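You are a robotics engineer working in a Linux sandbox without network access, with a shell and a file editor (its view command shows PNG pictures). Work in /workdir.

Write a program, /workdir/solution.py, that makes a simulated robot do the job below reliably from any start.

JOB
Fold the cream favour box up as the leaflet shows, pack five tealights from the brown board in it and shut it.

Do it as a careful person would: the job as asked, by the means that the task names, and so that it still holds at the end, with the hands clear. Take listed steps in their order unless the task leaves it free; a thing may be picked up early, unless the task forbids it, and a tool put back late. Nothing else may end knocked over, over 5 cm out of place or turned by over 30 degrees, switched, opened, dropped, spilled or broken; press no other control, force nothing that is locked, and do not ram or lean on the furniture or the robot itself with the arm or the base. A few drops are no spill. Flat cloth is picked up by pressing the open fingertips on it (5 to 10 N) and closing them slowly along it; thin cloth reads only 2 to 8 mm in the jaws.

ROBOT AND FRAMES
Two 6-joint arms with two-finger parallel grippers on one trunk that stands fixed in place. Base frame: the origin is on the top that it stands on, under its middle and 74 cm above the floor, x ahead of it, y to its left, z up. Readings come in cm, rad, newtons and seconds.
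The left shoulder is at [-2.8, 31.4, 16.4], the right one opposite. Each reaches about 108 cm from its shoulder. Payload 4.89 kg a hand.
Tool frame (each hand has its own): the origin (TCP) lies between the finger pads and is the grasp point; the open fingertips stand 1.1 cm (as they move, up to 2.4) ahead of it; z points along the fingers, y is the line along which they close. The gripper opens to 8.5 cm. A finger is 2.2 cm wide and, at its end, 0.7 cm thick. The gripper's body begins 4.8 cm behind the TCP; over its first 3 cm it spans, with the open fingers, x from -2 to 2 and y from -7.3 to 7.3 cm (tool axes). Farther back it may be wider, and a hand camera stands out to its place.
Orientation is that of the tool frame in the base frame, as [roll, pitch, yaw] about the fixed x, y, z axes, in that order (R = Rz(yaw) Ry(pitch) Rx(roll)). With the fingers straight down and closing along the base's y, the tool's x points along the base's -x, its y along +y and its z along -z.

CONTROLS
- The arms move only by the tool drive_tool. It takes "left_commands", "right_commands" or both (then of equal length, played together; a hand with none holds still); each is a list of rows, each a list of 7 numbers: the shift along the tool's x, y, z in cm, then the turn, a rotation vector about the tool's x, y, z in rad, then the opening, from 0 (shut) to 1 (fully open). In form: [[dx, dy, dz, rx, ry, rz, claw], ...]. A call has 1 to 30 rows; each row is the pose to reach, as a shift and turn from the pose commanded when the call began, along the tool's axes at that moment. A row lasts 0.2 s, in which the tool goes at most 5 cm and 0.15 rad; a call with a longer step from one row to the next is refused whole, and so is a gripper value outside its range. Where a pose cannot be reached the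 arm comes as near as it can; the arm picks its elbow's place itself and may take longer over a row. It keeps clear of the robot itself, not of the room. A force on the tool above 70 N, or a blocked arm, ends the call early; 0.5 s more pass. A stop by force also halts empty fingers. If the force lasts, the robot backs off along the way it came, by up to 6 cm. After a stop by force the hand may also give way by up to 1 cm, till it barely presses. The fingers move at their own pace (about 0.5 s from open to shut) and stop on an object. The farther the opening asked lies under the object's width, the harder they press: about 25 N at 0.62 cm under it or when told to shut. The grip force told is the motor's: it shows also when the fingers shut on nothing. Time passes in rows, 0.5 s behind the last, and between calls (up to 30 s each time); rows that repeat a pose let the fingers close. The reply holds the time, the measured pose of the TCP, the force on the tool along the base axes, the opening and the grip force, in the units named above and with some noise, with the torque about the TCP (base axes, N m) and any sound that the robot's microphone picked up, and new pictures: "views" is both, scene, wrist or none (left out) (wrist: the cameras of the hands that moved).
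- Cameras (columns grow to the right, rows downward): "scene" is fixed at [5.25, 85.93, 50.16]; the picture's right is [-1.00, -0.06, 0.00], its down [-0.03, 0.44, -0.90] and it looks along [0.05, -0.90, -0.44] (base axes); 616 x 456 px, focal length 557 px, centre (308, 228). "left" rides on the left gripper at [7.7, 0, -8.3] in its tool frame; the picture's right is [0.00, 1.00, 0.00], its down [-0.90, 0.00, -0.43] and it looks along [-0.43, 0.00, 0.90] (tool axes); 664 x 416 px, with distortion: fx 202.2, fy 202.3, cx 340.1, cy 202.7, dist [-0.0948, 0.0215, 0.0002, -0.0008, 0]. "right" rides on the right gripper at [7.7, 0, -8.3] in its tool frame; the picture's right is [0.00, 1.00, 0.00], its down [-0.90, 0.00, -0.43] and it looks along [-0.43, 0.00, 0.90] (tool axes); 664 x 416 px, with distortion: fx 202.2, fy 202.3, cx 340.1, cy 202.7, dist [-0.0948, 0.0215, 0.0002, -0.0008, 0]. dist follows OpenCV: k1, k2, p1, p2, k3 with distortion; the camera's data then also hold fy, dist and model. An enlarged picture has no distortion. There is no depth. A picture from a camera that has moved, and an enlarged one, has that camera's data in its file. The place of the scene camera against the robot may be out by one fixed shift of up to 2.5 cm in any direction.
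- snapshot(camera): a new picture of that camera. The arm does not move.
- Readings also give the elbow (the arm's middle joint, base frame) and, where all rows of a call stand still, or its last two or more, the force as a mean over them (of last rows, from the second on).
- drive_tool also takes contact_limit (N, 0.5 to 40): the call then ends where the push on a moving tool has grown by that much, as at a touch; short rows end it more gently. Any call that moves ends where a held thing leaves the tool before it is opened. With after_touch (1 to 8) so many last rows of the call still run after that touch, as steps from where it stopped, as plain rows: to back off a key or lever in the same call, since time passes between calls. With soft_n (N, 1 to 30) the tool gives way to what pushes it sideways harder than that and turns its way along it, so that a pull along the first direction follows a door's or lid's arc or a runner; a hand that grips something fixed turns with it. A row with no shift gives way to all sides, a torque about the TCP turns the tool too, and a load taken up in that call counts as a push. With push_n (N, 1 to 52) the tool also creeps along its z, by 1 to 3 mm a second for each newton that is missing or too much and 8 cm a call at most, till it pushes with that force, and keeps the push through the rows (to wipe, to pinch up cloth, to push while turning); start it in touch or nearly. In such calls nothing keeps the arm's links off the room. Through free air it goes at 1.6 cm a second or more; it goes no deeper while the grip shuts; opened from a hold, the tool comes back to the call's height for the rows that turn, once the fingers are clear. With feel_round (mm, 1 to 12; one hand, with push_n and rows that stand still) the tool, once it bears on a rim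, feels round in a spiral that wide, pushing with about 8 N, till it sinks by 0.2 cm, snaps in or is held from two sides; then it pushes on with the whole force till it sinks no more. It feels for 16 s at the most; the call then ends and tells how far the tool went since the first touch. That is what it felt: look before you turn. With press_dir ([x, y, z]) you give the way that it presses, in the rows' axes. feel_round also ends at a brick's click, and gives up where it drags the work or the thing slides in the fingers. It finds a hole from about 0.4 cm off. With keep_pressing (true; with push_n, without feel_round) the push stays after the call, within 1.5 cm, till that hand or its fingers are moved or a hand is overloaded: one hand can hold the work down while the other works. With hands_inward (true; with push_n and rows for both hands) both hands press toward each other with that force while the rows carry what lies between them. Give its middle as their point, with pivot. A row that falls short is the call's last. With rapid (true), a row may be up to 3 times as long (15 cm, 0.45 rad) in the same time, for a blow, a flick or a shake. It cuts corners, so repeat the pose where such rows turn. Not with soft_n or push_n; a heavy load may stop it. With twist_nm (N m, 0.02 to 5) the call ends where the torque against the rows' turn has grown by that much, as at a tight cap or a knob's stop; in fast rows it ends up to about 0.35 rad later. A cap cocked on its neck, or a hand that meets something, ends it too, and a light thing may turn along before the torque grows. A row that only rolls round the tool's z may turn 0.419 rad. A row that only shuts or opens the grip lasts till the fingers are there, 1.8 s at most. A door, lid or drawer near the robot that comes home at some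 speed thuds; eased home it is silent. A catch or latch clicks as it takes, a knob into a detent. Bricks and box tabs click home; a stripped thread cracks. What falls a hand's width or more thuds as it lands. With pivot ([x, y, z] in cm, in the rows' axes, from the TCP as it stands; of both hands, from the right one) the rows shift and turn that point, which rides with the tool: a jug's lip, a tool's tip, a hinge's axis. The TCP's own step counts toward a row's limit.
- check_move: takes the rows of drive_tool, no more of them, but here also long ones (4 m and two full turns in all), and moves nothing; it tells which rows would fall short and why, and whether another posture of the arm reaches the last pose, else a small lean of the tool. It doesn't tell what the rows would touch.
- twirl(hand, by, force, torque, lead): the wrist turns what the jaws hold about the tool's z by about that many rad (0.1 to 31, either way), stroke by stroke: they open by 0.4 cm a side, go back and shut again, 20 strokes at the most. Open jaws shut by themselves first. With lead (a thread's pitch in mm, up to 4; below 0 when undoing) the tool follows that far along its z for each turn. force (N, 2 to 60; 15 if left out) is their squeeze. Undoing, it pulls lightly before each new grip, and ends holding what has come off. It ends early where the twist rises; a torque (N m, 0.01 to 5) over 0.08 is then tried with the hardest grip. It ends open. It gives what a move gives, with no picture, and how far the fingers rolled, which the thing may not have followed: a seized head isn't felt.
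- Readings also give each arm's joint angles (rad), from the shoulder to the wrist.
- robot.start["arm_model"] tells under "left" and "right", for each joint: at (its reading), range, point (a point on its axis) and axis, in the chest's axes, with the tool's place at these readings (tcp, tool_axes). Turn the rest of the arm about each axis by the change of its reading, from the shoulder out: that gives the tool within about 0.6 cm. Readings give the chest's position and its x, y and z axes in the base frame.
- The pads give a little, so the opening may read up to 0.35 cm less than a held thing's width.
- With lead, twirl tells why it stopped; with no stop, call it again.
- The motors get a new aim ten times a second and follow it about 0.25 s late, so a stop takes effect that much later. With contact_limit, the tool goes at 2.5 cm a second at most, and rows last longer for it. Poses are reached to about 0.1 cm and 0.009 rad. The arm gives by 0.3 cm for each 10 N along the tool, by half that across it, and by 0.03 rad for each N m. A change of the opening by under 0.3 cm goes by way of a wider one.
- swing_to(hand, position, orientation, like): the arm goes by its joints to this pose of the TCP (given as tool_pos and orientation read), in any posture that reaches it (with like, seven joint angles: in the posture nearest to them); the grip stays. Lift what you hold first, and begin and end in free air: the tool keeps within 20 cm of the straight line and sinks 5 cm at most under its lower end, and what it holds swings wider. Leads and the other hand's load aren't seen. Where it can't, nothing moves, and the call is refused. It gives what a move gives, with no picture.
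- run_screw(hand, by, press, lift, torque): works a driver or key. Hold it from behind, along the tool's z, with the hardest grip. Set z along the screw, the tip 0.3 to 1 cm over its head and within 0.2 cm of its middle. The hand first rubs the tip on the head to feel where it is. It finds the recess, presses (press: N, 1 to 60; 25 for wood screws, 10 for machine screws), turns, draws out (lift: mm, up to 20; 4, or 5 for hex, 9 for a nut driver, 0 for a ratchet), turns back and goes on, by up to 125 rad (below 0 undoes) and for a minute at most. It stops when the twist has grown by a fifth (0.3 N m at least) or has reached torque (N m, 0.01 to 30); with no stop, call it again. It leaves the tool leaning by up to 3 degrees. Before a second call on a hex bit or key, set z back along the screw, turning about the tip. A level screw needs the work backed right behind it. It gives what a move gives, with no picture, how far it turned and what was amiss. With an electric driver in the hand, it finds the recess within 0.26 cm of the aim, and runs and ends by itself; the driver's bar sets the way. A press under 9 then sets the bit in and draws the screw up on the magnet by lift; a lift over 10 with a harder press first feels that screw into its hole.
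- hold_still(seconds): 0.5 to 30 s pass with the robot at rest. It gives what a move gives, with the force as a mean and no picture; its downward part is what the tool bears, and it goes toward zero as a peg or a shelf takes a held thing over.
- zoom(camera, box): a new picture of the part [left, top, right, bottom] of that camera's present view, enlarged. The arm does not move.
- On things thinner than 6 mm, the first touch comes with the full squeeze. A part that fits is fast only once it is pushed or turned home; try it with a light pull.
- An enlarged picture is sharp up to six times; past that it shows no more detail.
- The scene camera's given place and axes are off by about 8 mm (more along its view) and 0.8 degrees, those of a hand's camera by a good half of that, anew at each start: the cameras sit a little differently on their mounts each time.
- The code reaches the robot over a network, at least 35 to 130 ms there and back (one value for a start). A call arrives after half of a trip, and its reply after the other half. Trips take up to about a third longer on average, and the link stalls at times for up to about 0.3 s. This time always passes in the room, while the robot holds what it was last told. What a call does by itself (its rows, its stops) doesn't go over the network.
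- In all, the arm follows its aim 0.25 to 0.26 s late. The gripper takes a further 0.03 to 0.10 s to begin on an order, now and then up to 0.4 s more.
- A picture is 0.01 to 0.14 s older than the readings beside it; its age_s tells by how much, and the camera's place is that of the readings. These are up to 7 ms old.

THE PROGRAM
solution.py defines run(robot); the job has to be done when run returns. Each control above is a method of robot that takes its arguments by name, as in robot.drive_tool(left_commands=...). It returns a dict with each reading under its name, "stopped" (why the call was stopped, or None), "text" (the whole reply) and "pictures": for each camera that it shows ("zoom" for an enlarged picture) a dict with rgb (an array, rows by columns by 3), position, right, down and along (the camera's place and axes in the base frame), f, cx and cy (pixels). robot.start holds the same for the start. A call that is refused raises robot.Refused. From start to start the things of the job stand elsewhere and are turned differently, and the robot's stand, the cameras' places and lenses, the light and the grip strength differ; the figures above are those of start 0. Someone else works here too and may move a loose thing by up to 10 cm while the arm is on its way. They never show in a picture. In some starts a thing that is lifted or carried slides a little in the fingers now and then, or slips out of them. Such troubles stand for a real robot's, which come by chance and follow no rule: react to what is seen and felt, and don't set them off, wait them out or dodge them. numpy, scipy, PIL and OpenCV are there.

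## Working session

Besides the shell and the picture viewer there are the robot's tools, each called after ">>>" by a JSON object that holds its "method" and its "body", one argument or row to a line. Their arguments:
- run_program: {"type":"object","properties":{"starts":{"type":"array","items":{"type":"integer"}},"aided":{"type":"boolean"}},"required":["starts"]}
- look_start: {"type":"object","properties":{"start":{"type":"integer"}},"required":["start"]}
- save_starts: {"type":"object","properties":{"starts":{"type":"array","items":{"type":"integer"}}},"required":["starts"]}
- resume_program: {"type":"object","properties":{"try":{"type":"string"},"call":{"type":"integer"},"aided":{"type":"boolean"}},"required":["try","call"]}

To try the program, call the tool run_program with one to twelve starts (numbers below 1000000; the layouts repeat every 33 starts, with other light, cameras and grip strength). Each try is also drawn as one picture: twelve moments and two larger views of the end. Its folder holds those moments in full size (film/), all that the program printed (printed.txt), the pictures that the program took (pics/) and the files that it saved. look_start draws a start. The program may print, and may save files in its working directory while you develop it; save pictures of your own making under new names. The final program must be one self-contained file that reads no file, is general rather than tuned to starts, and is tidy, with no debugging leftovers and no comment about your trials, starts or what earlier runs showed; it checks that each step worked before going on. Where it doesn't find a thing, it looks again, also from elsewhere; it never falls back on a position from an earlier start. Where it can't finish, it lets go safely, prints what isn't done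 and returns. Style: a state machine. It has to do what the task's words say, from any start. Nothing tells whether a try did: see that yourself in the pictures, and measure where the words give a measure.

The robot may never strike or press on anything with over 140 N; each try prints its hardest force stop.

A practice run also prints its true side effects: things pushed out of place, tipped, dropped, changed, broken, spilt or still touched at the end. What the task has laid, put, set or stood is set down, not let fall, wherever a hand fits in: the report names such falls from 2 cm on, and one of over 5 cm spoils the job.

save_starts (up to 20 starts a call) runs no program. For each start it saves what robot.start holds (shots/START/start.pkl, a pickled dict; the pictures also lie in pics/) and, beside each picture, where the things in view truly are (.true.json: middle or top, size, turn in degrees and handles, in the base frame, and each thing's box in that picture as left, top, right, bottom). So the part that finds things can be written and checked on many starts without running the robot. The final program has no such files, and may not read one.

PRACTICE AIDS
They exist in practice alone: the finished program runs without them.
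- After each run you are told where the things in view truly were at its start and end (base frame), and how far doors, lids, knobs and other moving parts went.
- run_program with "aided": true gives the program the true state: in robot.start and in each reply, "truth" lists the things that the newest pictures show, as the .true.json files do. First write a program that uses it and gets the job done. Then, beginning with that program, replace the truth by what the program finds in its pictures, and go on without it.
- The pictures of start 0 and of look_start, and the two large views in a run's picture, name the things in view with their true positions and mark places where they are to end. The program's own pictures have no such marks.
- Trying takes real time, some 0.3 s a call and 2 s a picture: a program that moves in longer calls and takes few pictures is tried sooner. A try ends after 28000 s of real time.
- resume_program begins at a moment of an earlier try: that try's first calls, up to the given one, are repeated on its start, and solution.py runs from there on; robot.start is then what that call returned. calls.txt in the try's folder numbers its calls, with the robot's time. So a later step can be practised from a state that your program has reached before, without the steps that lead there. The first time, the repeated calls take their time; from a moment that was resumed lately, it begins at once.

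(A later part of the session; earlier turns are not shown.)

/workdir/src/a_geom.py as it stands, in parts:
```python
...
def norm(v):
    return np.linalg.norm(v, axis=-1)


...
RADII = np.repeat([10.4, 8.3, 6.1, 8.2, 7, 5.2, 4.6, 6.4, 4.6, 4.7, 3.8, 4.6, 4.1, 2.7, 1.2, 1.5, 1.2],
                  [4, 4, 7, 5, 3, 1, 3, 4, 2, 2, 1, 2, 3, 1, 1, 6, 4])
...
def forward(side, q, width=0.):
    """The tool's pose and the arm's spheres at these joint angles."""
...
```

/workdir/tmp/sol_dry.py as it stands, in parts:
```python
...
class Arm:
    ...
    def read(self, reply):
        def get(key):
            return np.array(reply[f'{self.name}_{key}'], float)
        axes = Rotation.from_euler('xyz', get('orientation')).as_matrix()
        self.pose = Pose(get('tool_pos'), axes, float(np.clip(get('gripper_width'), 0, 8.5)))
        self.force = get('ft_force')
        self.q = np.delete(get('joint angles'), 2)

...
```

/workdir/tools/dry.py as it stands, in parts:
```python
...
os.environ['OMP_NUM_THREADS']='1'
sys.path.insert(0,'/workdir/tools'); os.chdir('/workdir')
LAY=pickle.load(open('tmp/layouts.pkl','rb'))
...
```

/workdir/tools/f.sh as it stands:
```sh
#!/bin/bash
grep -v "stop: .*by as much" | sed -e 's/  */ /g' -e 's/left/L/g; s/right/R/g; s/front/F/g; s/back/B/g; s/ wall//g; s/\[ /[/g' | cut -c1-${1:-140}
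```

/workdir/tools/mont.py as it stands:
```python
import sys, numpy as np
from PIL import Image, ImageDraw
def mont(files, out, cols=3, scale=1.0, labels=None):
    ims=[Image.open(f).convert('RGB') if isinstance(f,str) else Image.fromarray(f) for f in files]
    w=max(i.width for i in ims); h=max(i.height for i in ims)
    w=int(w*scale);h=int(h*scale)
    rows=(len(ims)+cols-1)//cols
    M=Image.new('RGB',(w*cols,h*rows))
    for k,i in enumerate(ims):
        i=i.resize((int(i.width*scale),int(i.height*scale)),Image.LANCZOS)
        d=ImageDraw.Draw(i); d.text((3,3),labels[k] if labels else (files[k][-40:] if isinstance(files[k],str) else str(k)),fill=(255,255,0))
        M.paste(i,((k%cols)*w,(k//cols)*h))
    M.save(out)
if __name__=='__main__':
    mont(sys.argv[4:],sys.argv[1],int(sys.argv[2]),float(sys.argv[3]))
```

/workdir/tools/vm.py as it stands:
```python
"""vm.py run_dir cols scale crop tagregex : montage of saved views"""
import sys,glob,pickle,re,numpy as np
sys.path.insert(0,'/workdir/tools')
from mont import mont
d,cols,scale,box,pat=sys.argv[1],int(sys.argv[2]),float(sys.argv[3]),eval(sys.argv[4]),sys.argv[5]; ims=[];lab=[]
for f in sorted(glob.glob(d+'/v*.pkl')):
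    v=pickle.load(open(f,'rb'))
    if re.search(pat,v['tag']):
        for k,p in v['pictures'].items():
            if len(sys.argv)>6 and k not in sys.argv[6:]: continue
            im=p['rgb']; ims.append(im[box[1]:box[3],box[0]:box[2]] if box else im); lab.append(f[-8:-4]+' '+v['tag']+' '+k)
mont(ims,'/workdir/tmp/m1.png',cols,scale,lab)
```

```bash
cd /workdir; for s in 11 34 17 110 143; do echo "### $s"; sed -n '/== fold_front/,/== fold_flap/p' runs/046_start$s/log.txt | grep -v "preload\|stroke" | tools/f.sh 150 | head -60; done
```

```text
### 11
== fold_F
 plan inner 2.4 1 [0.31 -5.31 -13.58 4. -0.67 4.27 0.5 0.25 -132.45]
 touch -0.10359743108484731 [1.5 0.3 3.1]
 [187] up f [3.1 1. 1.8] w 0.0 z 7.95 hf 37.2 inner=44.5 top=19.3 F=90.5 R F ear=90.4 L F ear=90.4 
 [191] crease f [9.3 0.9 13.9] w 0.0 z 6.16 hf 36.7 top=53.5 inner=36.5 R F ear=110.7 L F ear=110.8 
 [193] relax f [4. -0.2 5.1] w 0.0 z 6.36 hf 36.3 top=41.5 R F ear=102.3 L F ear=102.4 
 [195] flat f [-2.3 -3.1 21.2] w 0.0 z 5.62 hf 36.8 top=96.3 inner=31.3 R F ear=90.1 L F ear=91.5 
 [197] relax f [0.8 -0.1 1.8] w 0.0 z 6.26 hf 36.5 top=63.0 inner=29.3 F=82.7 L F ear=89.6 
 [199] flat f [3.1 -4.8 24.8] w 0.0 z 5.71 hf 36.4 top=82.1 inner=32.7 
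 [201] slid f [1. 0.3 0.3] w 0.0 z 6.61 hf 37.5 top=65.6 F=73.5 
 [203] open f [0.2 0.8 -0.1] w 6.56 z 5.52 hf 36.2 inner=27.7 top=49.9 F=50.7 
 [205] upR f [4.8 0.4 16. ] w 5.32 z 6.34 hf 36.1 inner=40.2 top=17.5 F=80.8 
 [207] catch f [4.2 8.1 14.6] w 5.1 z 5.44 hf 36.2 inner=53.5 top=23.6 
 [210] low f [11.3 5.6 28.2] w 5.22 z 3.02 hf 37.5 inner=87.2 F=71.5 
 [213] shut f [5.1 8.3 13.1] w 5.2 z 2.72 hf 37.1 inner=91.6 top=28.5 F=62.8 R F ear=88.1 
 [215] low f [10.8 3.9 25.1] w 5.2 z 2.95 hf 37.2 top=22.8 F=70.8 
 [218] shut f [6.6 6.6 14.6] w 5.2 z 2.7 hf 35.5 F=63.2 top=27.7 
 [220] low f [12.2 3.1 27.4] w 5.2 z 2.9 hf 36.1 top=22.8 F=71.6 
 [223] shut f [4.5 7.5 13. ] w 5.2 z 2.65 hf 36.3 inner=93.5 F=64.0 top=26.6 
TROUBLE the inner does not come down
[229] t=529.7 view L [34.2 -6.8 -65. ] top=14.9 F=8.4 R F ear=80.9 L side=39.3
== fold_F
 plan inner -7.5 -1 [1.41 -5.38 1.26 2.14 -0.61 2.58 0.04 0.29 -173.16]
 plan moved inner 1.8 [20.54 8.6 -15. ]
 shift R 1 0.2 [34.2 -6.8 -65. ] -> [20.54 8.6 -15. ]
 shift R 0.65 0.2 [34.2 -6.8 -65. ] -> [20.54 8.6 -15. ]
 shift R 0.35 0.2 [34.2 -6.8 -65. ] -> [20.54 8.6 -15. ]
 plan inner -7.5 -1 [1.55 -3.32 -6.52 2.25 -3.8 3.69 0.45 0.33 34.47]
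 plan moved inner 1.8 [20.54 8.6 -15. ]
 shift R 1 0.2 [34.2 -6.8 -65. ] -> [20.54 8.6 -15. ]
 shift R 0.65 0.2 [34.2 -6.8 -65. ] -> [20.54 8.6 -15. ]
 shift R 0.35 0.2 [34.2 -6.8 -65. ] -> [20.54 8.6 -15. ]
 plan inner -7.5 -1 [-1.04 -4.22 14.41 1.29 2.22 3.29 0.55 -0.27 20.58]
 plan moved inner 1.8 [20.54 8.59 -15. ]
 shift R 1 0.2 [34.2 -6.8 -65. ] -> [20.54 8.59 -15. ]
 shift R 0.65 0.2 [34.2 -6.8 -65. ] -> [20.54 8.59 -15. ]
 shift R 0.35 0.2 [34.2 -6.8 -65. ] -> [20.54 8.59 -15. ]
 plan inner -7.5 -1 [-1.32 -5.14 -17.36 2.35 -0.12 3.7 -0.53 0.21 -165.68]
 plan moved inner 1.8 [20.54 8.6 -15. ]
 shift R 1 0.2 [34.2 -6.8 -65. ] -> [20.54 8.6 -15. ]
 shift R 0.65 0.2 [34.2 -6.8 -65. ] -> [20.54 8.6 -15. ]
 shift R 0.35 0.2 [34.2 -6.8 -65. ] -> [20.54 8.6 -15. ]
 plan inner -7.5 -1 [0.02 -2.12 -18.43 2.28 -2.71 2.45 0.02 0.46 -127.8 ]
 plan moved inner 1.8 [20.54 8.59 -15. ]
 shift R 1 0.2 [34.2 -6.8 -65. ] -> [20.54 8.59 -15. ]
 shift R 0.65 0.2 [34.2 -6.8 -65. ] -> [20.54 8.59 -15. ]
 shift R 0.35 0.2 [34.2 -6.8 -65. ] -> [20.54 8.59 -15. ]
 plan inner -7.5 -1 [-1.98 -7.54 15.67 1.81 5.8 3.27 0.5 0.03 -143.16]
 plan moved inner 1.8 [20.54 8.59 -15. ]
 shift R 1 0.2 [34.2 -6.8 -65. ] -> [20.54 8.59 -15. ]
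 shift R 0.65 0.2 [34.2 -6.8 -65. ] -> [20.54 8.59 -15. ]
 shift R 0.35 0.2 [34.2 -6.8 -65. ] -> [20.54 8.59 -15. ]
TROUBLE there is no room to work
[233] t=565.8 view R [30. -2.3 -45. ] inner=91.5 top=-0.1 F=-4.7 B=30.8
### 34
== fold_F
 plan inner 1.5 1 [2. -7.24 -4.79 2.27 -0.18 4.43 0.25 0.6 164.49]
 touch -0.15127791037062033 [0. 0.2 2.7]
 [170] up f [2.9 0.1 1.4] w 0.0 z 8.1 hf 33.8 inner=13.3 top=44.8 F=90.5 R F ear=90.2 
 [174] crease f [2. -0.5 10.3] w 0.0 z 6.13 hf 33.7 inner=6.8 top=56.2 L F ear=90.2 
 [176] relax f [3.5 0.3 3.3] w 0.0 z 6.32 hf 34.0 top=47.9 
 [178] flat f [-0.3 -3. 20.3] w 0.0 z 5.58 hf 33.9 top=93.3 F=88.3 
 [180] relax f [1.9 -1.8 0.7] w 0.0 z 6.29 hf 33.6 top=57.2 
 [182] flat f [-0.1 -3.7 19.8] w 0.0 z 5.56 hf 33.5 top=95.3 F=86.4 
 [184] slid f [0.6 -0.1 1. ] w 0.0 z 6.6 hf 33.4 top=69.0 F=88.5 
 [186] open f [0.3 -0.5 0.7] w 6.53 z 5.62 hf 33.3 top=81.5 F=72.9 
 [188] upR f [1. -1.7 0.8] w 4.5 z 5.64 hf 34.0 top=73.8 F=88.1 
 [190] catch f [-1. -0.9 2.7] w 4.29 z 4.67 hf 33.5 top=95.0 inner=10.3 R side=89.8 
 [193] low f [-1.3 0.4 2.4] w 2.68 z 1.63 hf 33.6 inner=58.3 top=97.5 F=89.7 
 [196] shut f [-2.4 1.3 -0.2] w 0.93 z 1.78 hf 33.3 inner=109.0 top=71.1 
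 [198] down f [-5.2 -2.8 14.3] w 0.93 z 1.78 hf 33.0 
 [200] loose f [0.2 -0.3 -0.1] w 2.74 z 1.39 hf 33.7 inner=102.2 top=76.9 
 note: heard: click, click
 [204] home f [-3.5 -3.3 20.5] w 0.0 z 5.69 hf 32.8 top=87.1 inner=92.1 heard: click, click
[212] t=504.6 view R [16.9 8.6 103. ] 
== fold_flap ['L wing', 'R wing', 'flap']
### 17
== fold_F
 plan inner 2.2 1 [-1.62 -4.85 -7.32 1.49 1. 5. -0.52 0.12 -38.63]
 touch -0.08269869111440697 [-0.5 -0.5 1.2]
 [179] up f [2.5 -1.7 2.1] w 0.0 z 8.55 hf 36.2 inner=13.3 top=38.5 F=90.5 L F ear=90.3 
 [183] crease f [1.1 -3. 8.3] w 0.0 z 6.4 hf 35.8 inner=8.7 top=51.3 R F ear=90.2 
 [185] relax f [1.3 0.6 3. ] w 0.0 z 6.64 hf 35.1 top=42.0 
 [187] flat f [-0.6 -0.5 16. ] w 0.0 z 5.6 hf 36.0 top=95.2 inner=7.0 F=87.3 
 [189] relax f [2. -1. 1.] w 0.0 z 6.45 hf 36.9 top=58.1 
 [191] flat f [0.5 -0.6 16. ] w 0.0 z 5.59 hf 36.0 top=95.3 
 [193] slid f [1.2 -1.2 0.8] w 0.0 z 6.98 hf 36.0 top=66.1 
 [195] open f [0.1 -0.7 0.7] w 6.59 z 5.96 hf 36.6 top=77.7 F=73.0 
 [197] upR f [0.4 -1.6 1. ] w 4.58 z 5.91 hf 36.4 top=71.9 F=87.0 
 [199] catch f [-0.2 0.2 2.6] w 4.26 z 4.83 hf 35.9 top=93.7 inner=10.5 F=88.9 
 [202] low f [-2.4 -0.4 4.3] w 2.7 z 1.91 hf 35.9 top=97.8 inner=55.9 L side=90.0 
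 [205] shut f [-0.6 0.7 0.2] w 0.92 z 2.09 hf 35.3 top=70.4 inner=109.7 
 [207] down f [3.3 -1.6 14.4] w 0.92 z 2.07 hf 34.9 
 [209] loose f [-0.3 1.3 -0.5] w 2.75 z 1.65 hf 34.6 inner=102.2 top=76.8 
 note: heard: click, click
 [213] home f [0.5 0.9 13.7] w 0.02 z 5.74 hf 34.0 top=81.3 inner=97.8 heard: click, click
[221] t=524.0 view R [10.6 18.7 51. ] 
== fold_flap ['L wing', 'R wing', 'flap']
### 110
== fold_F
 plan inner 2.4 1 [-1.06 -4.71 11.03 3.1 -0.94 4.61 0.57 0.1 -128.88]
 touch -0.14236559018630213 [0.2 -0.3 2.8]
 [184] up f [2.3 0.7 2.8] w 0.0 z 8.03 hf 36.9 inner=26.8 top=34.8 F=90.5 L F ear=90.2 
 [188] crease f [5.5 -3.5 11.7] w 0.0 z 6.01 hf 36.5 top=67.0 inner=19.1 L F ear=96.9 R F ear=97.0 
 [190] relax f [2.5 -2.2 5.2] w 0.0 z 6.29 hf 35.7 top=52.7 L F ear=94.0 R F ear=94.1 
 [192] flat f [-1.1 -8.1 25.8] w 0.0 z 5.58 hf 36.0 top=96.8 inner=16.5 L F ear=91.3 R F ear=90.4 
 [194] relax f [1.3 -0.1 2.6] w 0.0 z 6.15 hf 35.0 top=66.6 F=87.7 L F ear=89.5 
 [196] flat f [1.5 -6.5 26.1] w 0.0 z 5.58 hf 36.1 top=97.1 
 [198] slid f [1.3 0.7 1.2] w 0.0 z 6.51 hf 35.6 top=70.8 F=84.4 
 [200] open f [-0.8 -0.4 1.2] w 6.6 z 5.48 hf 36.0 top=80.9 inner=19.7 F=66.8 
 [202] upR f [1.3 1.6 1.3] w 4.35 z 5.51 hf 35.1 top=67.7 inner=17.3 F=89.5 
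 [204] catch f [0.5 0.7 1.6] w 4.25 z 4.48 hf 35.2 top=88.8 inner=21.4 
 stop: stopped in row 5 (R hand): the held thing L the tool; the commanded pose is now the measured one | [0.14 -0.2 2.66 2.07 1.21 -1.78] [0.96 0.35 
 stop: stopped in row 2 (R hand): the held thing L the tool; the commanded pose is now the measured one | [0.15 -0.2 2.66 2.08 1.21 -1.77] [0.96 0.37 
 [209] low f [3.9 -1.9 4.4] w 2.8 z 1.79 hf 38.2 inner=56.1 top=97.1 
 [212] shut f [-3.9 -1.4 -0.6] w 1.85 z 1.87 hf 39.8 inner=84.1 top=82.3 
 [214] low f [3.5 1. 3.4] w 2.77 z 1.75 hf 39.7 inner=71.1 top=84.1 
 [217] shut f [6. -3.2 2.5] w 0.91 z 1.86 hf 39.3 inner=109.4 top=70.7 
 note: heard: click, click
 [219] down f [7.9 -4.7 13.8] w 0.98 z 1.73 hf 39.1 inner=100.5 top=79.8 heard: click, click
 [221] loose f [0.1 0.4 0.8] w 2.65 z 1.46 hf 39.6 
[228] t=518.6 view R [21.2 13.3 27. ] 
== fold_flap ['L wing', 'R wing', 'flap']
### 143
== fold_F
 plan inner 2.5 1 [-1.71 -5.95 1.83 1.23 2.33 2.17 0.11 0.24 -112.9 ]
 touch -0.02356232483915721 [0.1 0. 1.4]
 [210] up f [1.8 -0.4 1.7] w 0.0 z 7.92 hf 35.6 inner=14.9 top=45.3 F=90.5 L F ear=90.3 R F ear=90.3 
 [214] crease f [5.6 -1.3 10.8] w 0.0 z 5.85 hf 35.0 top=69.5 inner=9.6 
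 [216] relax f [3.3 0.8 3.2] w 0.0 z 6.1 hf 35.2 top=56.9 
 [218] flat f [-0.6 -6.8 25.7] w 0.0 z 5.44 hf 35.6 top=96.2 inner=7.0 
 [220] relax f [0. -0.4 1.4] w 0.0 z 6.02 hf 34.2 top=64.0 
 [222] flat f [-0.9 -4.4 22.6] w 0.0 z 5.45 hf 33.9 top=96.6 
 [224] slid f [0.7 0.6 0.9] w 0.0 z 6.42 hf 34.1 top=71.0 F=87.5 L side=90.0 
 [226] open f [-0. -0.3 0.9] w 6.55 z 5.39 hf 34.0 top=83.7 inner=10.9 F=70.5 R F ear=88.5 
 [228] upR f [1.5 0.2 1.7] w 4.6 z 5.44 hf 34.2 top=73.1 F=88.7 
 [230] catch f [1.7 -1. 2.7] w 4.04 z 4.43 hf 35.5 top=94.8 F=90.4 
 stop: stopped in row 2 (R hand): the held thing L the tool; the commanded pose is now the measured one | [0.36 -0.1 2.66 2.59 1.32 -1.46] [0.98 0.27 
 [234] low f [0.9 -0.2 4.1] w 2.58 z 1.49 hf 38.7 inner=58.7 top=97.6 
 [237] shut f [2.3 1. 2.9] w 0.9 z 1.63 hf 40.2 inner=110.0 top=70.1 
 note: heard: click, click
 [239] down f [6. -3.9 13.9] w 0.99 z 1.53 hf 38.5 inner=100.5 top=79.9 heard: click, click
 [241] loose f [-0.4 -0.1 -1.2] w 2.68 z 1.13 hf 40.0 
[248] t=580.6 view R [22.9 10.7 9. ] 
== fold_flap ['L wing', 'R wing', 'flap']
```

```bash
cd /workdir; ls runs/046_start34 | grep -v pkl; cat runs/046_start34/printed.txt | head; grep -c . runs/046_start34/calls.txt; tail -3 runs/046_start34/calls.txt | cut -c1-200; grep -H "MOVED" runs/0[34]*/log.txt | cut -c1-140; ls -la --time-style=full-iso runs/046_start34/v001.pkl runs/046_start34/log.txt; du -sh runs; df -h /workdir | tail -1
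```

```text
calls.txt
film
film.png
log.txt
pics
printed.txt
solution.py
475
473 1141.5 s hold_still
474 1143.7 s drive_tool
475 1143.7 s snapshot
runs/036_start1/log.txt:MOVED [ 13.1  10.1 149. ] 1.2369316876852987
runs/042_start1/log.txt:LIGHT MOVED [  8.8 -16.4   1.9] [  9.3 -15.7   1.9]
runs/042_start1/log.txt:LIGHT MOVED [ 16.4 -21.6   1.9] [ 16.7 -21.2   1.9]
runs/042_start1/log.txt:LIGHT MOVED [  8.  -25.3   1.9] [  8.1 -24.6   1.9]
runs/042_start1/log.txt:LIGHT MOVED [  8.  -25.3   1.9] [  8.1 -24.6   1.9]
runs/046_start17/log.txt:LIGHT MOVED [16.9 -5.1  1.9] [20.8 -4.2  1.9]
runs/046_start17/log.txt:LIGHT MOVED [ 26.1 -18.1   1.9] [ 27.7 -18.7   1.9]
runs/046_start17/log.txt:LIGHT MOVED [ 17.8 -14.2   1.9] [ 20.2 -13.4   1.9]
runs/046_start17/log.txt:LIGHT MOVED [  9.6 -10.3   1.9] [12.7 -8.   1.9]
runs/046_start17/log.txt:LIGHT MOVED [ 18.8 -23.3   1.9] [ 19.5 -22.5   1.9]
runs/046_start34/log.txt:LIGHT MOVED [ 23.1 -21.8   1.9] [ 24.  -26.8   1.9]
-rw-r--r-- 1 agent agent   15143 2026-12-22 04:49:59.960535935 +0000 runs/046_start34/log.txt
-rw-r--r-- 1 agent agent 2503841 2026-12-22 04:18:08.740470066 +0000 runs/046_start34/v001.pkl
4.3G	runs
/dev/vda        252G  5.9G   76G   8% /
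```

```bash
cd /workdir; cat > /tmp/t1.py <<'E'
import sys; sys.path.insert(0,'/workdir/tools')
exec(open('/workdir/src/a_geom.py').read())
np.set_printoptions(precision=2,suppress=True,linewidth=200)
def rep(ql,qr):
    A=forward(-1,np.array(ql),0.)[1]; B=forward(1,np.array(qr),0.)[1]
    d=norm(A[:,None]-B[None])-RADII[:,None]-RADII[None]
    o=np.dstack(np.unravel_index(np.argsort(d,None),d.shape))[0][:6]
    print([(int(i),int(j),round(d[i,j],1)) for i,j in o], forward(-1,np.array(ql),0.)[0].p, forward(1,np.array(qr),0.)[0].p)
rep([0.57,0.12,2.33,1.91,1.39,2.89],[1.2,0.24,1.56,1.56,1.55,1.])
rep([0.47,0.17,2.39,2.3,1.04,1.88],[1.22,0.48,1.8,2.36,1.72,1.09])
print(len(RADII))
E
python3 /tmp/t1.py; grep -h "meet the other\|meet its\|out of reach" runs/0[34]*/log.txt | grep stop: | cut -c1-300 | sed -e 's/  */ /g' -e 's/approached as far as the arm can//' | head -30; ls tools
```

```text
[(32, 40, np.float64(3.3)), (15, 36, np.float64(4.1)), (32, 39, np.float64(4.6)), (16, 36, np.float64(5.0)), (15, 35, np.float64(5.3)), (33, 40, np.float64(5.3))] [18.67 12.79  2.84] [11.97 11.73 22.9 ]
[(33, 29, np.float64(1.9)), (34, 29, np.float64(2.3)), (32, 37, np.float64(2.6)), (33, 30, np.float64(2.6)), (32, 38, np.float64(2.6)), (32, 30, np.float64(2.9))] [23.83  4.17  2.79] [17.84 18.89  5.51]
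53
 stop: a pose was out of reach | right hand out of reach, : row 1 (row 1: the arm would meet the other arm; short by 2.9 cm and 0.0 rad)
 stop: a pose was out of reach | right hand out of reach, : row 4 (row 4: the arm would meet the other arm; short by 0.7 cm and 0.035 rad)
 stop: a pose was out of reach | left hand out of reach, : row 11 (row 11: joint 3 at its end (1 is at the shoulder); short by 2.9 cm and 0.07 rad)
 stop: a pose was out of reach | left hand out of reach, : row 11 (row 11: the arm can't take that pose from this posture; short by 2.9 cm and 0.052 rad)
 stop: a pose was out of reach | left hand out of reach, : row 24 (row 24: joint 3 at its end (1 is at the shoulder); short by 1.5 cm and 0.0 rad)
 stop: a pose was out of reach | left hand out of reach, : row 5 (row 5: the arm can't take that pose from this posture; short by 4.6 cm and 0.122 rad)
 stop: a pose was out of reach | left hand out of reach, : row 9 (row 9: the arm is stretched; short by 2.6 cm and 0.052 rad)
 stop: a pose was out of reach | left hand out of reach, : row 7 (row 7: the arm can't take that pose from this posture; short by 3.1 cm and 0.087 rad)
 stop: a pose was out of reach | left hand out of reach, : row 3 (row 3: the arm would meet the other arm; short by 2.0 cm and 0.0 rad) [ 1.42 0.56 1.56 2.15 1.79 -1.71]
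 stop: a pose was out of reach | right hand out of reach, : row 28 (row 28: the arm would meet the other arm; short by 0.4 cm and 0.0 rad) [0.36 0.25 2.17 1.93 1.81 0.51] [ 1.22 0.54 1.67 2.61 1.44 -1.73]
 stop: a pose was out of reach | left hand out of reach, : row 15 (row 15: the arm would meet the robot's body; short by 0.9 cm and 0.035 rad) [-0.15 -0.12 0.65 -0.07 2. 1.18]
 stop: a pose was out of reach | right hand out of reach, : row 17 (row 17: the arm would meet the other arm; short by 4.5 cm and 0.14 rad) [0.38 0.12 2.31 1.9 1.55 2.61] [1.04 0.22 1.62 1.65 1.48 0.58]
 stop: a pose was out of reach | left hand out of reach, : row 1 (row 1: the arm would meet the other arm; short by 3.7 cm and 0.0 rad) [0.38 0.12 2.31 1.9 1.55 2.61] [1.04 0.22 1.62 1.65 1.48 0.58]
 stop: a pose was out of reach | right hand out of reach, : row 3 (row 3: the arm would meet the other arm; short by 0.8 cm and 0.0 rad) [ 0.56 -0.02 2.48 1.9 1.71 -2.83] [1.28 0.25 1.89 2.24 1.7 0.91]
 stop: a pose was out of reach | right hand out of reach, : row 15 (row 15: the arm would meet the other arm; short by 3.9 cm and 0.087 rad) [0.57 0.12 2.33 1.91 1.39 2.89] [1.2 0.24 1.56 1.56 1.55 1. ]
 stop: a pose was out of reach | left hand out of reach, : row 1 (row 1: the arm would meet the other arm; short by 3.8 cm and 0.0 rad) [0.57 0.12 2.33 1.91 1.39 2.89] [1.2 0.24 1.56 1.56 1.55 1. ]
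 stop: a pose was out of reach | right hand out of reach, : row 3 (row 3: the arm would meet the other arm; short by 1.5 cm and 0.0 rad) [ 0.46 0.13 2.33 2.13 1.26 -2.71] [1.19 0.32 1.79 2.16 1.65 0.98]
 stop: a pose was out of reach | right hand out of reach, : row 29 (row 29: the arm would meet the other arm; short by 0.4 cm and 0.087 rad) [0.47 0.17 2.39 2.3 1.04 1.88] [1.22 0.48 1.8 2.36 1.72 1.09]
 stop: a pose was out of reach | left hand out of reach, : row 1 (row 1: the arm would meet the other arm; short by 3.4 cm and 0.0 rad) [0.47 0.17 2.39 2.29 1.05 1.88] [1.22 0.43 1.8 2.32 1.72 1.08]
crop.py
dry.py
ed.py
f.sh
geo.py
lay.py
layouts.py
lf.sh
lg.sh
mont.py
top.py
top2.py
vm.py
```

```bash
cd /workdir; ls runs | tr '\n' ' '; ls -la runs/022*/ runs/021*/ runs/023*/ | head -50; ls tmp | head -80 | tr '\n' ' '
```

```text
002_start1 004_start1 005_start1 006_start1 007_start1 008_start1 009_start1 010_start1 011_start1 012_start1 013_start1 014_start1 015_start1 016_start1 017_start1 018_start1 019_start1 020_start1 021_start14 022_start14 023_start11 024_start11 025_start11 026_start11 027_start11 028_start11 029_start11 030_start11 031_start11 031_start44 034_start11 034_start14 034_start2 035_start11 036_start1 036_start2 036_start3 037_start1 037_start11 037_start14 037_start3 038_start1 038_start11 038_start17 039_start11 039_start17 039_start25 039_start4 040_start1 040_start11 040_start25 040_start4 041_start1 041_start11 041_start17 041_start25 042_start1 042_start11 042_start17 042_start25 043_start1 043_start11 043_start14 043_start17 044_start1 044_start11 044_start14 044_start17 045_start1 045_start11 045_start17 045_start2 045_start23 045_start24 045_start26 045_start7 046_start1 046_start11 046_start110 046_start143 046_start17 046_start34 046_start44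 046_start77 runs/021_start14/:
total 1048
drwxr-xr-x  4 agent agent    4096 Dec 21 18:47 .
drwxr-xr-x 86 agent agent    4096 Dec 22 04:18 ..
-rw-r--r--  1 agent agent      57 Jan  1  1970 calls.txt
drwxr-xr-x  2 agent agent    4096 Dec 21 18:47 film
-rw-r--r--  1 agent agent 1034225 Jan  1  1970 film.png
drwxr-xr-x  2 agent agent    4096 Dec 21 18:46 pics
-rw-r--r--  1 agent agent    6503 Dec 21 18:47 printed.txt
-rw-r--r--  1 agent agent    7101 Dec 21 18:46 solution.py

runs/022_start14/:
total 1560
drwxr-xr-x  4 agent agent    4096 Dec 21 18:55 .
drwxr-xr-x 86 agent agent    4096 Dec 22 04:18 ..
-rw-r--r--  1 agent agent   72643 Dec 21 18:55 cal.pkl
-rw-r--r--  1 agent agent   11881 Jan  1  1970 calls.txt
drwxr-xr-x  2 agent agent    4096 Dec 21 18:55 film
-rw-r--r--  1 agent agent 1480933 Jan  1  1970 film.png
drwxr-xr-x  2 agent agent    4096 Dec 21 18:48 pics
-rw-r--r--  1 agent agent       4 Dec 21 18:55 printed.txt
-rw-r--r--  1 agent agent    8188 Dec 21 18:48 solution.py

runs/023_start11/:
total 1356
drwxr-xr-x  4 agent agent    4096 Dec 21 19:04 .
drwxr-xr-x 86 agent agent    4096 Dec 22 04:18 ..
-rw-r--r--  1 agent agent     513 Jan  1  1970 calls.txt
drwxr-xr-x  2 agent agent    4096 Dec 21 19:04 film
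-rw-r--r--  1 agent agent 1345110 Jan  1  1970 film.png
-rw-r--r--  1 agent agent    4826 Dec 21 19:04 log.txt
drwxr-xr-x  2 agent agent    4096 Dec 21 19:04 pics
-rw-r--r--  1 agent agent       0 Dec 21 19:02 printed.txt
-rw-r--r--  1 agent agent   11667 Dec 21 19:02 solution.py
cal.py dry5346.txt dry5347.txt dry5805.txt dry5806.txt dry6141.txt dry6142.txt dry6391.txt dry6392.txt dry7095.txt dry7096.txt dry7479.txt dry7480.txt dry7750.txt dry7751.txt dry8140.txt dry8141.txt dry8632.txt dry8633.txt dry8662.txt dry8664.txt dryA.out dryB.out e1.py e2.py e3.py e4.py e5.py flat.py g.py layouts.pkl log.txt m.png m1.png m2.png p1.py pack.py park.py pole.py s1.txt s2.txt seq.py sol_dry.py st2.py study.py t1.py t2.py t3.py t4.py t5.py t6.py t7.py 
```

```bash
cd /workdir; cat tmp/cal.py | head -60; tail -30 runs/022_start14/solution.py; python3 -c "
import pickle
c=pickle.load(open('runs/022_start14/cal.pkl','rb')); print(type(c),len(c)); print(c[0]); print(c[5])"
```

```text
exec(open('lib0.py').read()); exec(open('kin0.py').read())
import collections
D=pickle.load(open('runs/022_start14/cal.pkl','rb'))
print(collections.Counter((d['kind'],d['why']) for d in D))
def caps(side,q,w):
    S,p,R=links(side,q)
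    ex=[([0,0,-11],[0,0,-8]),([7.7,0,-9.5],[7.7,0,-9]),([0,0,-4],[0,0,1.5])]
    E=np.array([[p+R@a,p+R@b] for a,b in ex])
    return np.concatenate([S,E]),np.r_[LR,4,3,1.5]
N=LN+['palm','cam','fing']
for kind in ('base','arm'):
  res=collections.defaultdict(list)
  for d in D:
    if d['kind']!=kind or 'meet' not in d['why']: continue
    q,ok=ik(1,d['p'],d['R']); A,r=caps(1,q,0)
    if kind=='base':
        M=segdist(A[:3,None],A[None,5:])-r[:3,None]-r[None,5:]; i,j=np.unravel_index(M.argmin(),M.shape); j2=j+5
    else:
        B,_=caps(-1,d['qL'],0); M=segdist(A[:,None],B[None])-r[:,None]-r[None]; i,j=np.unravel_index(M.argmin(),M.shape); j2=j
    res[N[i],N[j2]].append(round(float(M[i,j]),1))
  for k,v in res.items(): print(kind,k,sorted(v))
res=collections.defaultdict(list)
for d in D:
    if d['kind']!='pole' or 'meet' not in d['why']: continue
    q,ok=ik(1,d['p'],d['R']); A,r=caps(1,q,0)
    P=np.array([[[0,0,0],[0,0,80.]]]); M=segdist(A,P)-r; i=M.argmin()
    t=np.linspace(0,1,30)[:,None]; pts=A[i,0]*(1-t)+A[i,1]*t; c=pts[np.hypot(*pts[:,:2].T).argmin()]
    res[N[i]].append((int(c[2]),int(np.degrees(np.arctan2(c[1],c[0]))),round(float(M[i]),1)))
for k,v in res.items(): print(k,sorted(v))
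print('----')
P=np.array([[[0,0,10],[-17,0,80.]],[[-10,0,10],[6,0,10]],[[0,0,3],[0,0,5]]]); pr=np.array([1.7,2.5,4.5]); PN=['pole','brk','foot']
res=collections.defaultdict(list)
for d in D:
    if d['kind']!='pole' or 'body' not in d['why']: continue
    q,ok=ik(1,d['p'],d['R']); A,r=caps(1,q,0)
    M=segdist(A[:,None],P[None])-r[:,None]-pr[None]; i,j=np.unravel_index(M.argmin(),M.shape)
    res[N[i],PN[j]].append((int(d['p'][2]),round(float(M[i,j]),1)))
for k,v in res.items(): print(k,sorted(v))
    D=frame(-Z,x=[-1,0,0])
    g.move({L:[(L.p+[0,0,12],None,0),([35,60,40],D,0)],Rt:[(Rt.p+[0,0,12],None,0),([38,-25,25],D,0)]})
    def chk(h,path):
        k={h.name+'_commands':[[*map(float,h.R.T@(p-h.p)),*map(float,Rot.from_matrix(h.R.T@R).as_rotvec()),h.claw] for p,R in path]}
        t=robot.check_move(**k)['text']; m=re.search(r'\(row (\d+): ([^;]*);',t)
        return (int(m[1])-1,m[2]) if m else (None,t)
    def rR(lm=35):
        a=rng.uniform(0,360); return rot([np.cos(np.radians(a)),np.sin(np.radians(a)),0],rng.uniform(0,lm))@rot(Z,rng.uniform(-120,120))@D
    def probe(kind,A,B,R):
        for it in range(2):
            path=[(A+(B-A)*k/29,R) for k in range(30)]
            i,why=chk(Rt,path)
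            if i is None or i==0: 
                if it==0: return
                break
            A,B=path[i-1][0],path[i][0]
            if np.linalg.norm(A-B)<0.7: break
        out.append(dict(kind=kind,p=A,R=R,why=why,qL=np.delete(L.q,2),wL=L.w,w=Rt.w))
    for k in range(50):
        z=rng.uniform(2,15); a=rng.uniform(-0.3,1.2); A=np.array([6+45*np.cos(a),-42+45*np.sin(a),z]); B=np.array([6,-42,z])
        probe('base',A,B,rR())
    for k in range(110):
        z=rng.uniform(2,35); B=np.array([rng.uniform(-12,2),rng.uniform(-14,22),z]); A=B+[30,0,0]
        probe('pole',A,B,rR())
    for P,Rl in (([20,8,12],D),([22,5,12],rot([1,0,0],-25)@rot(Z,90)@D),([18,12,12],rot([0,1,0],20)@rot(Z,-90)@D)):
        g.move({L:[([35,20,30],None,0),(P,Rl,0)]},hold=2)
        for k in range(50):
            B=np.array(P)+[rng.uniform(-4,12),rng.uniform(-2,6),rng.uniform(-8,8)]; A=B+[rng.uniform(0,15),-28,0]
            probe('arm',A,B,rR())
    pickle.dump(out,open('cal.pkl','wb')); print(len(out))
<class 'list'> 232
{'kind': 'base', 'p': array([ 16.29784783, -20.41243662,   8.65368112]), 'R': array([[-0.57762537,  0.69329852, -0.43091308],
       [ 0.60910351,  0.7175025 ,  0.33790986],
       [ 0.54345362, -0.06728536, -0.83673822]]), 'why': "the arm would meet the robot's body", 'qL': array([-0.956, -0.405,  1.749,  1.344,  1.571, -0.958]), 'wL': 0.0, 'w': 0.01}
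{'kind': 'base', 'p': array([ 21.20803919, -33.45646906,  11.42226923]), 'R': array([[ 0.38615244, -0.91736461, -0.09658403],
       [-0.92216758, -0.3864395 , -0.01647616],
       [-0.02220924,  0.09542897, -0.99518845]]), 'why': "the arm would meet the robot's body", 'qL': array([-0.956, -0.405,  1.749,  1.344,  1.571, -0.958]), 'wL': 0.0, 'w': 0.01}
```

```bash
cd /workdir; python3 tools/vm.py runs/046_start34 2 1 None 'survey|start' left right; cp tmp/m1.png tmp/m2.png; python3 tools/vm.py runs/046_start34 4 1 '(140,0,560,300)' '^view'; python3 -c "
from PIL import Image; print(Image.open('/workdir/tmp/m1.png').size)"
```

```text
(1680, 1800)
```

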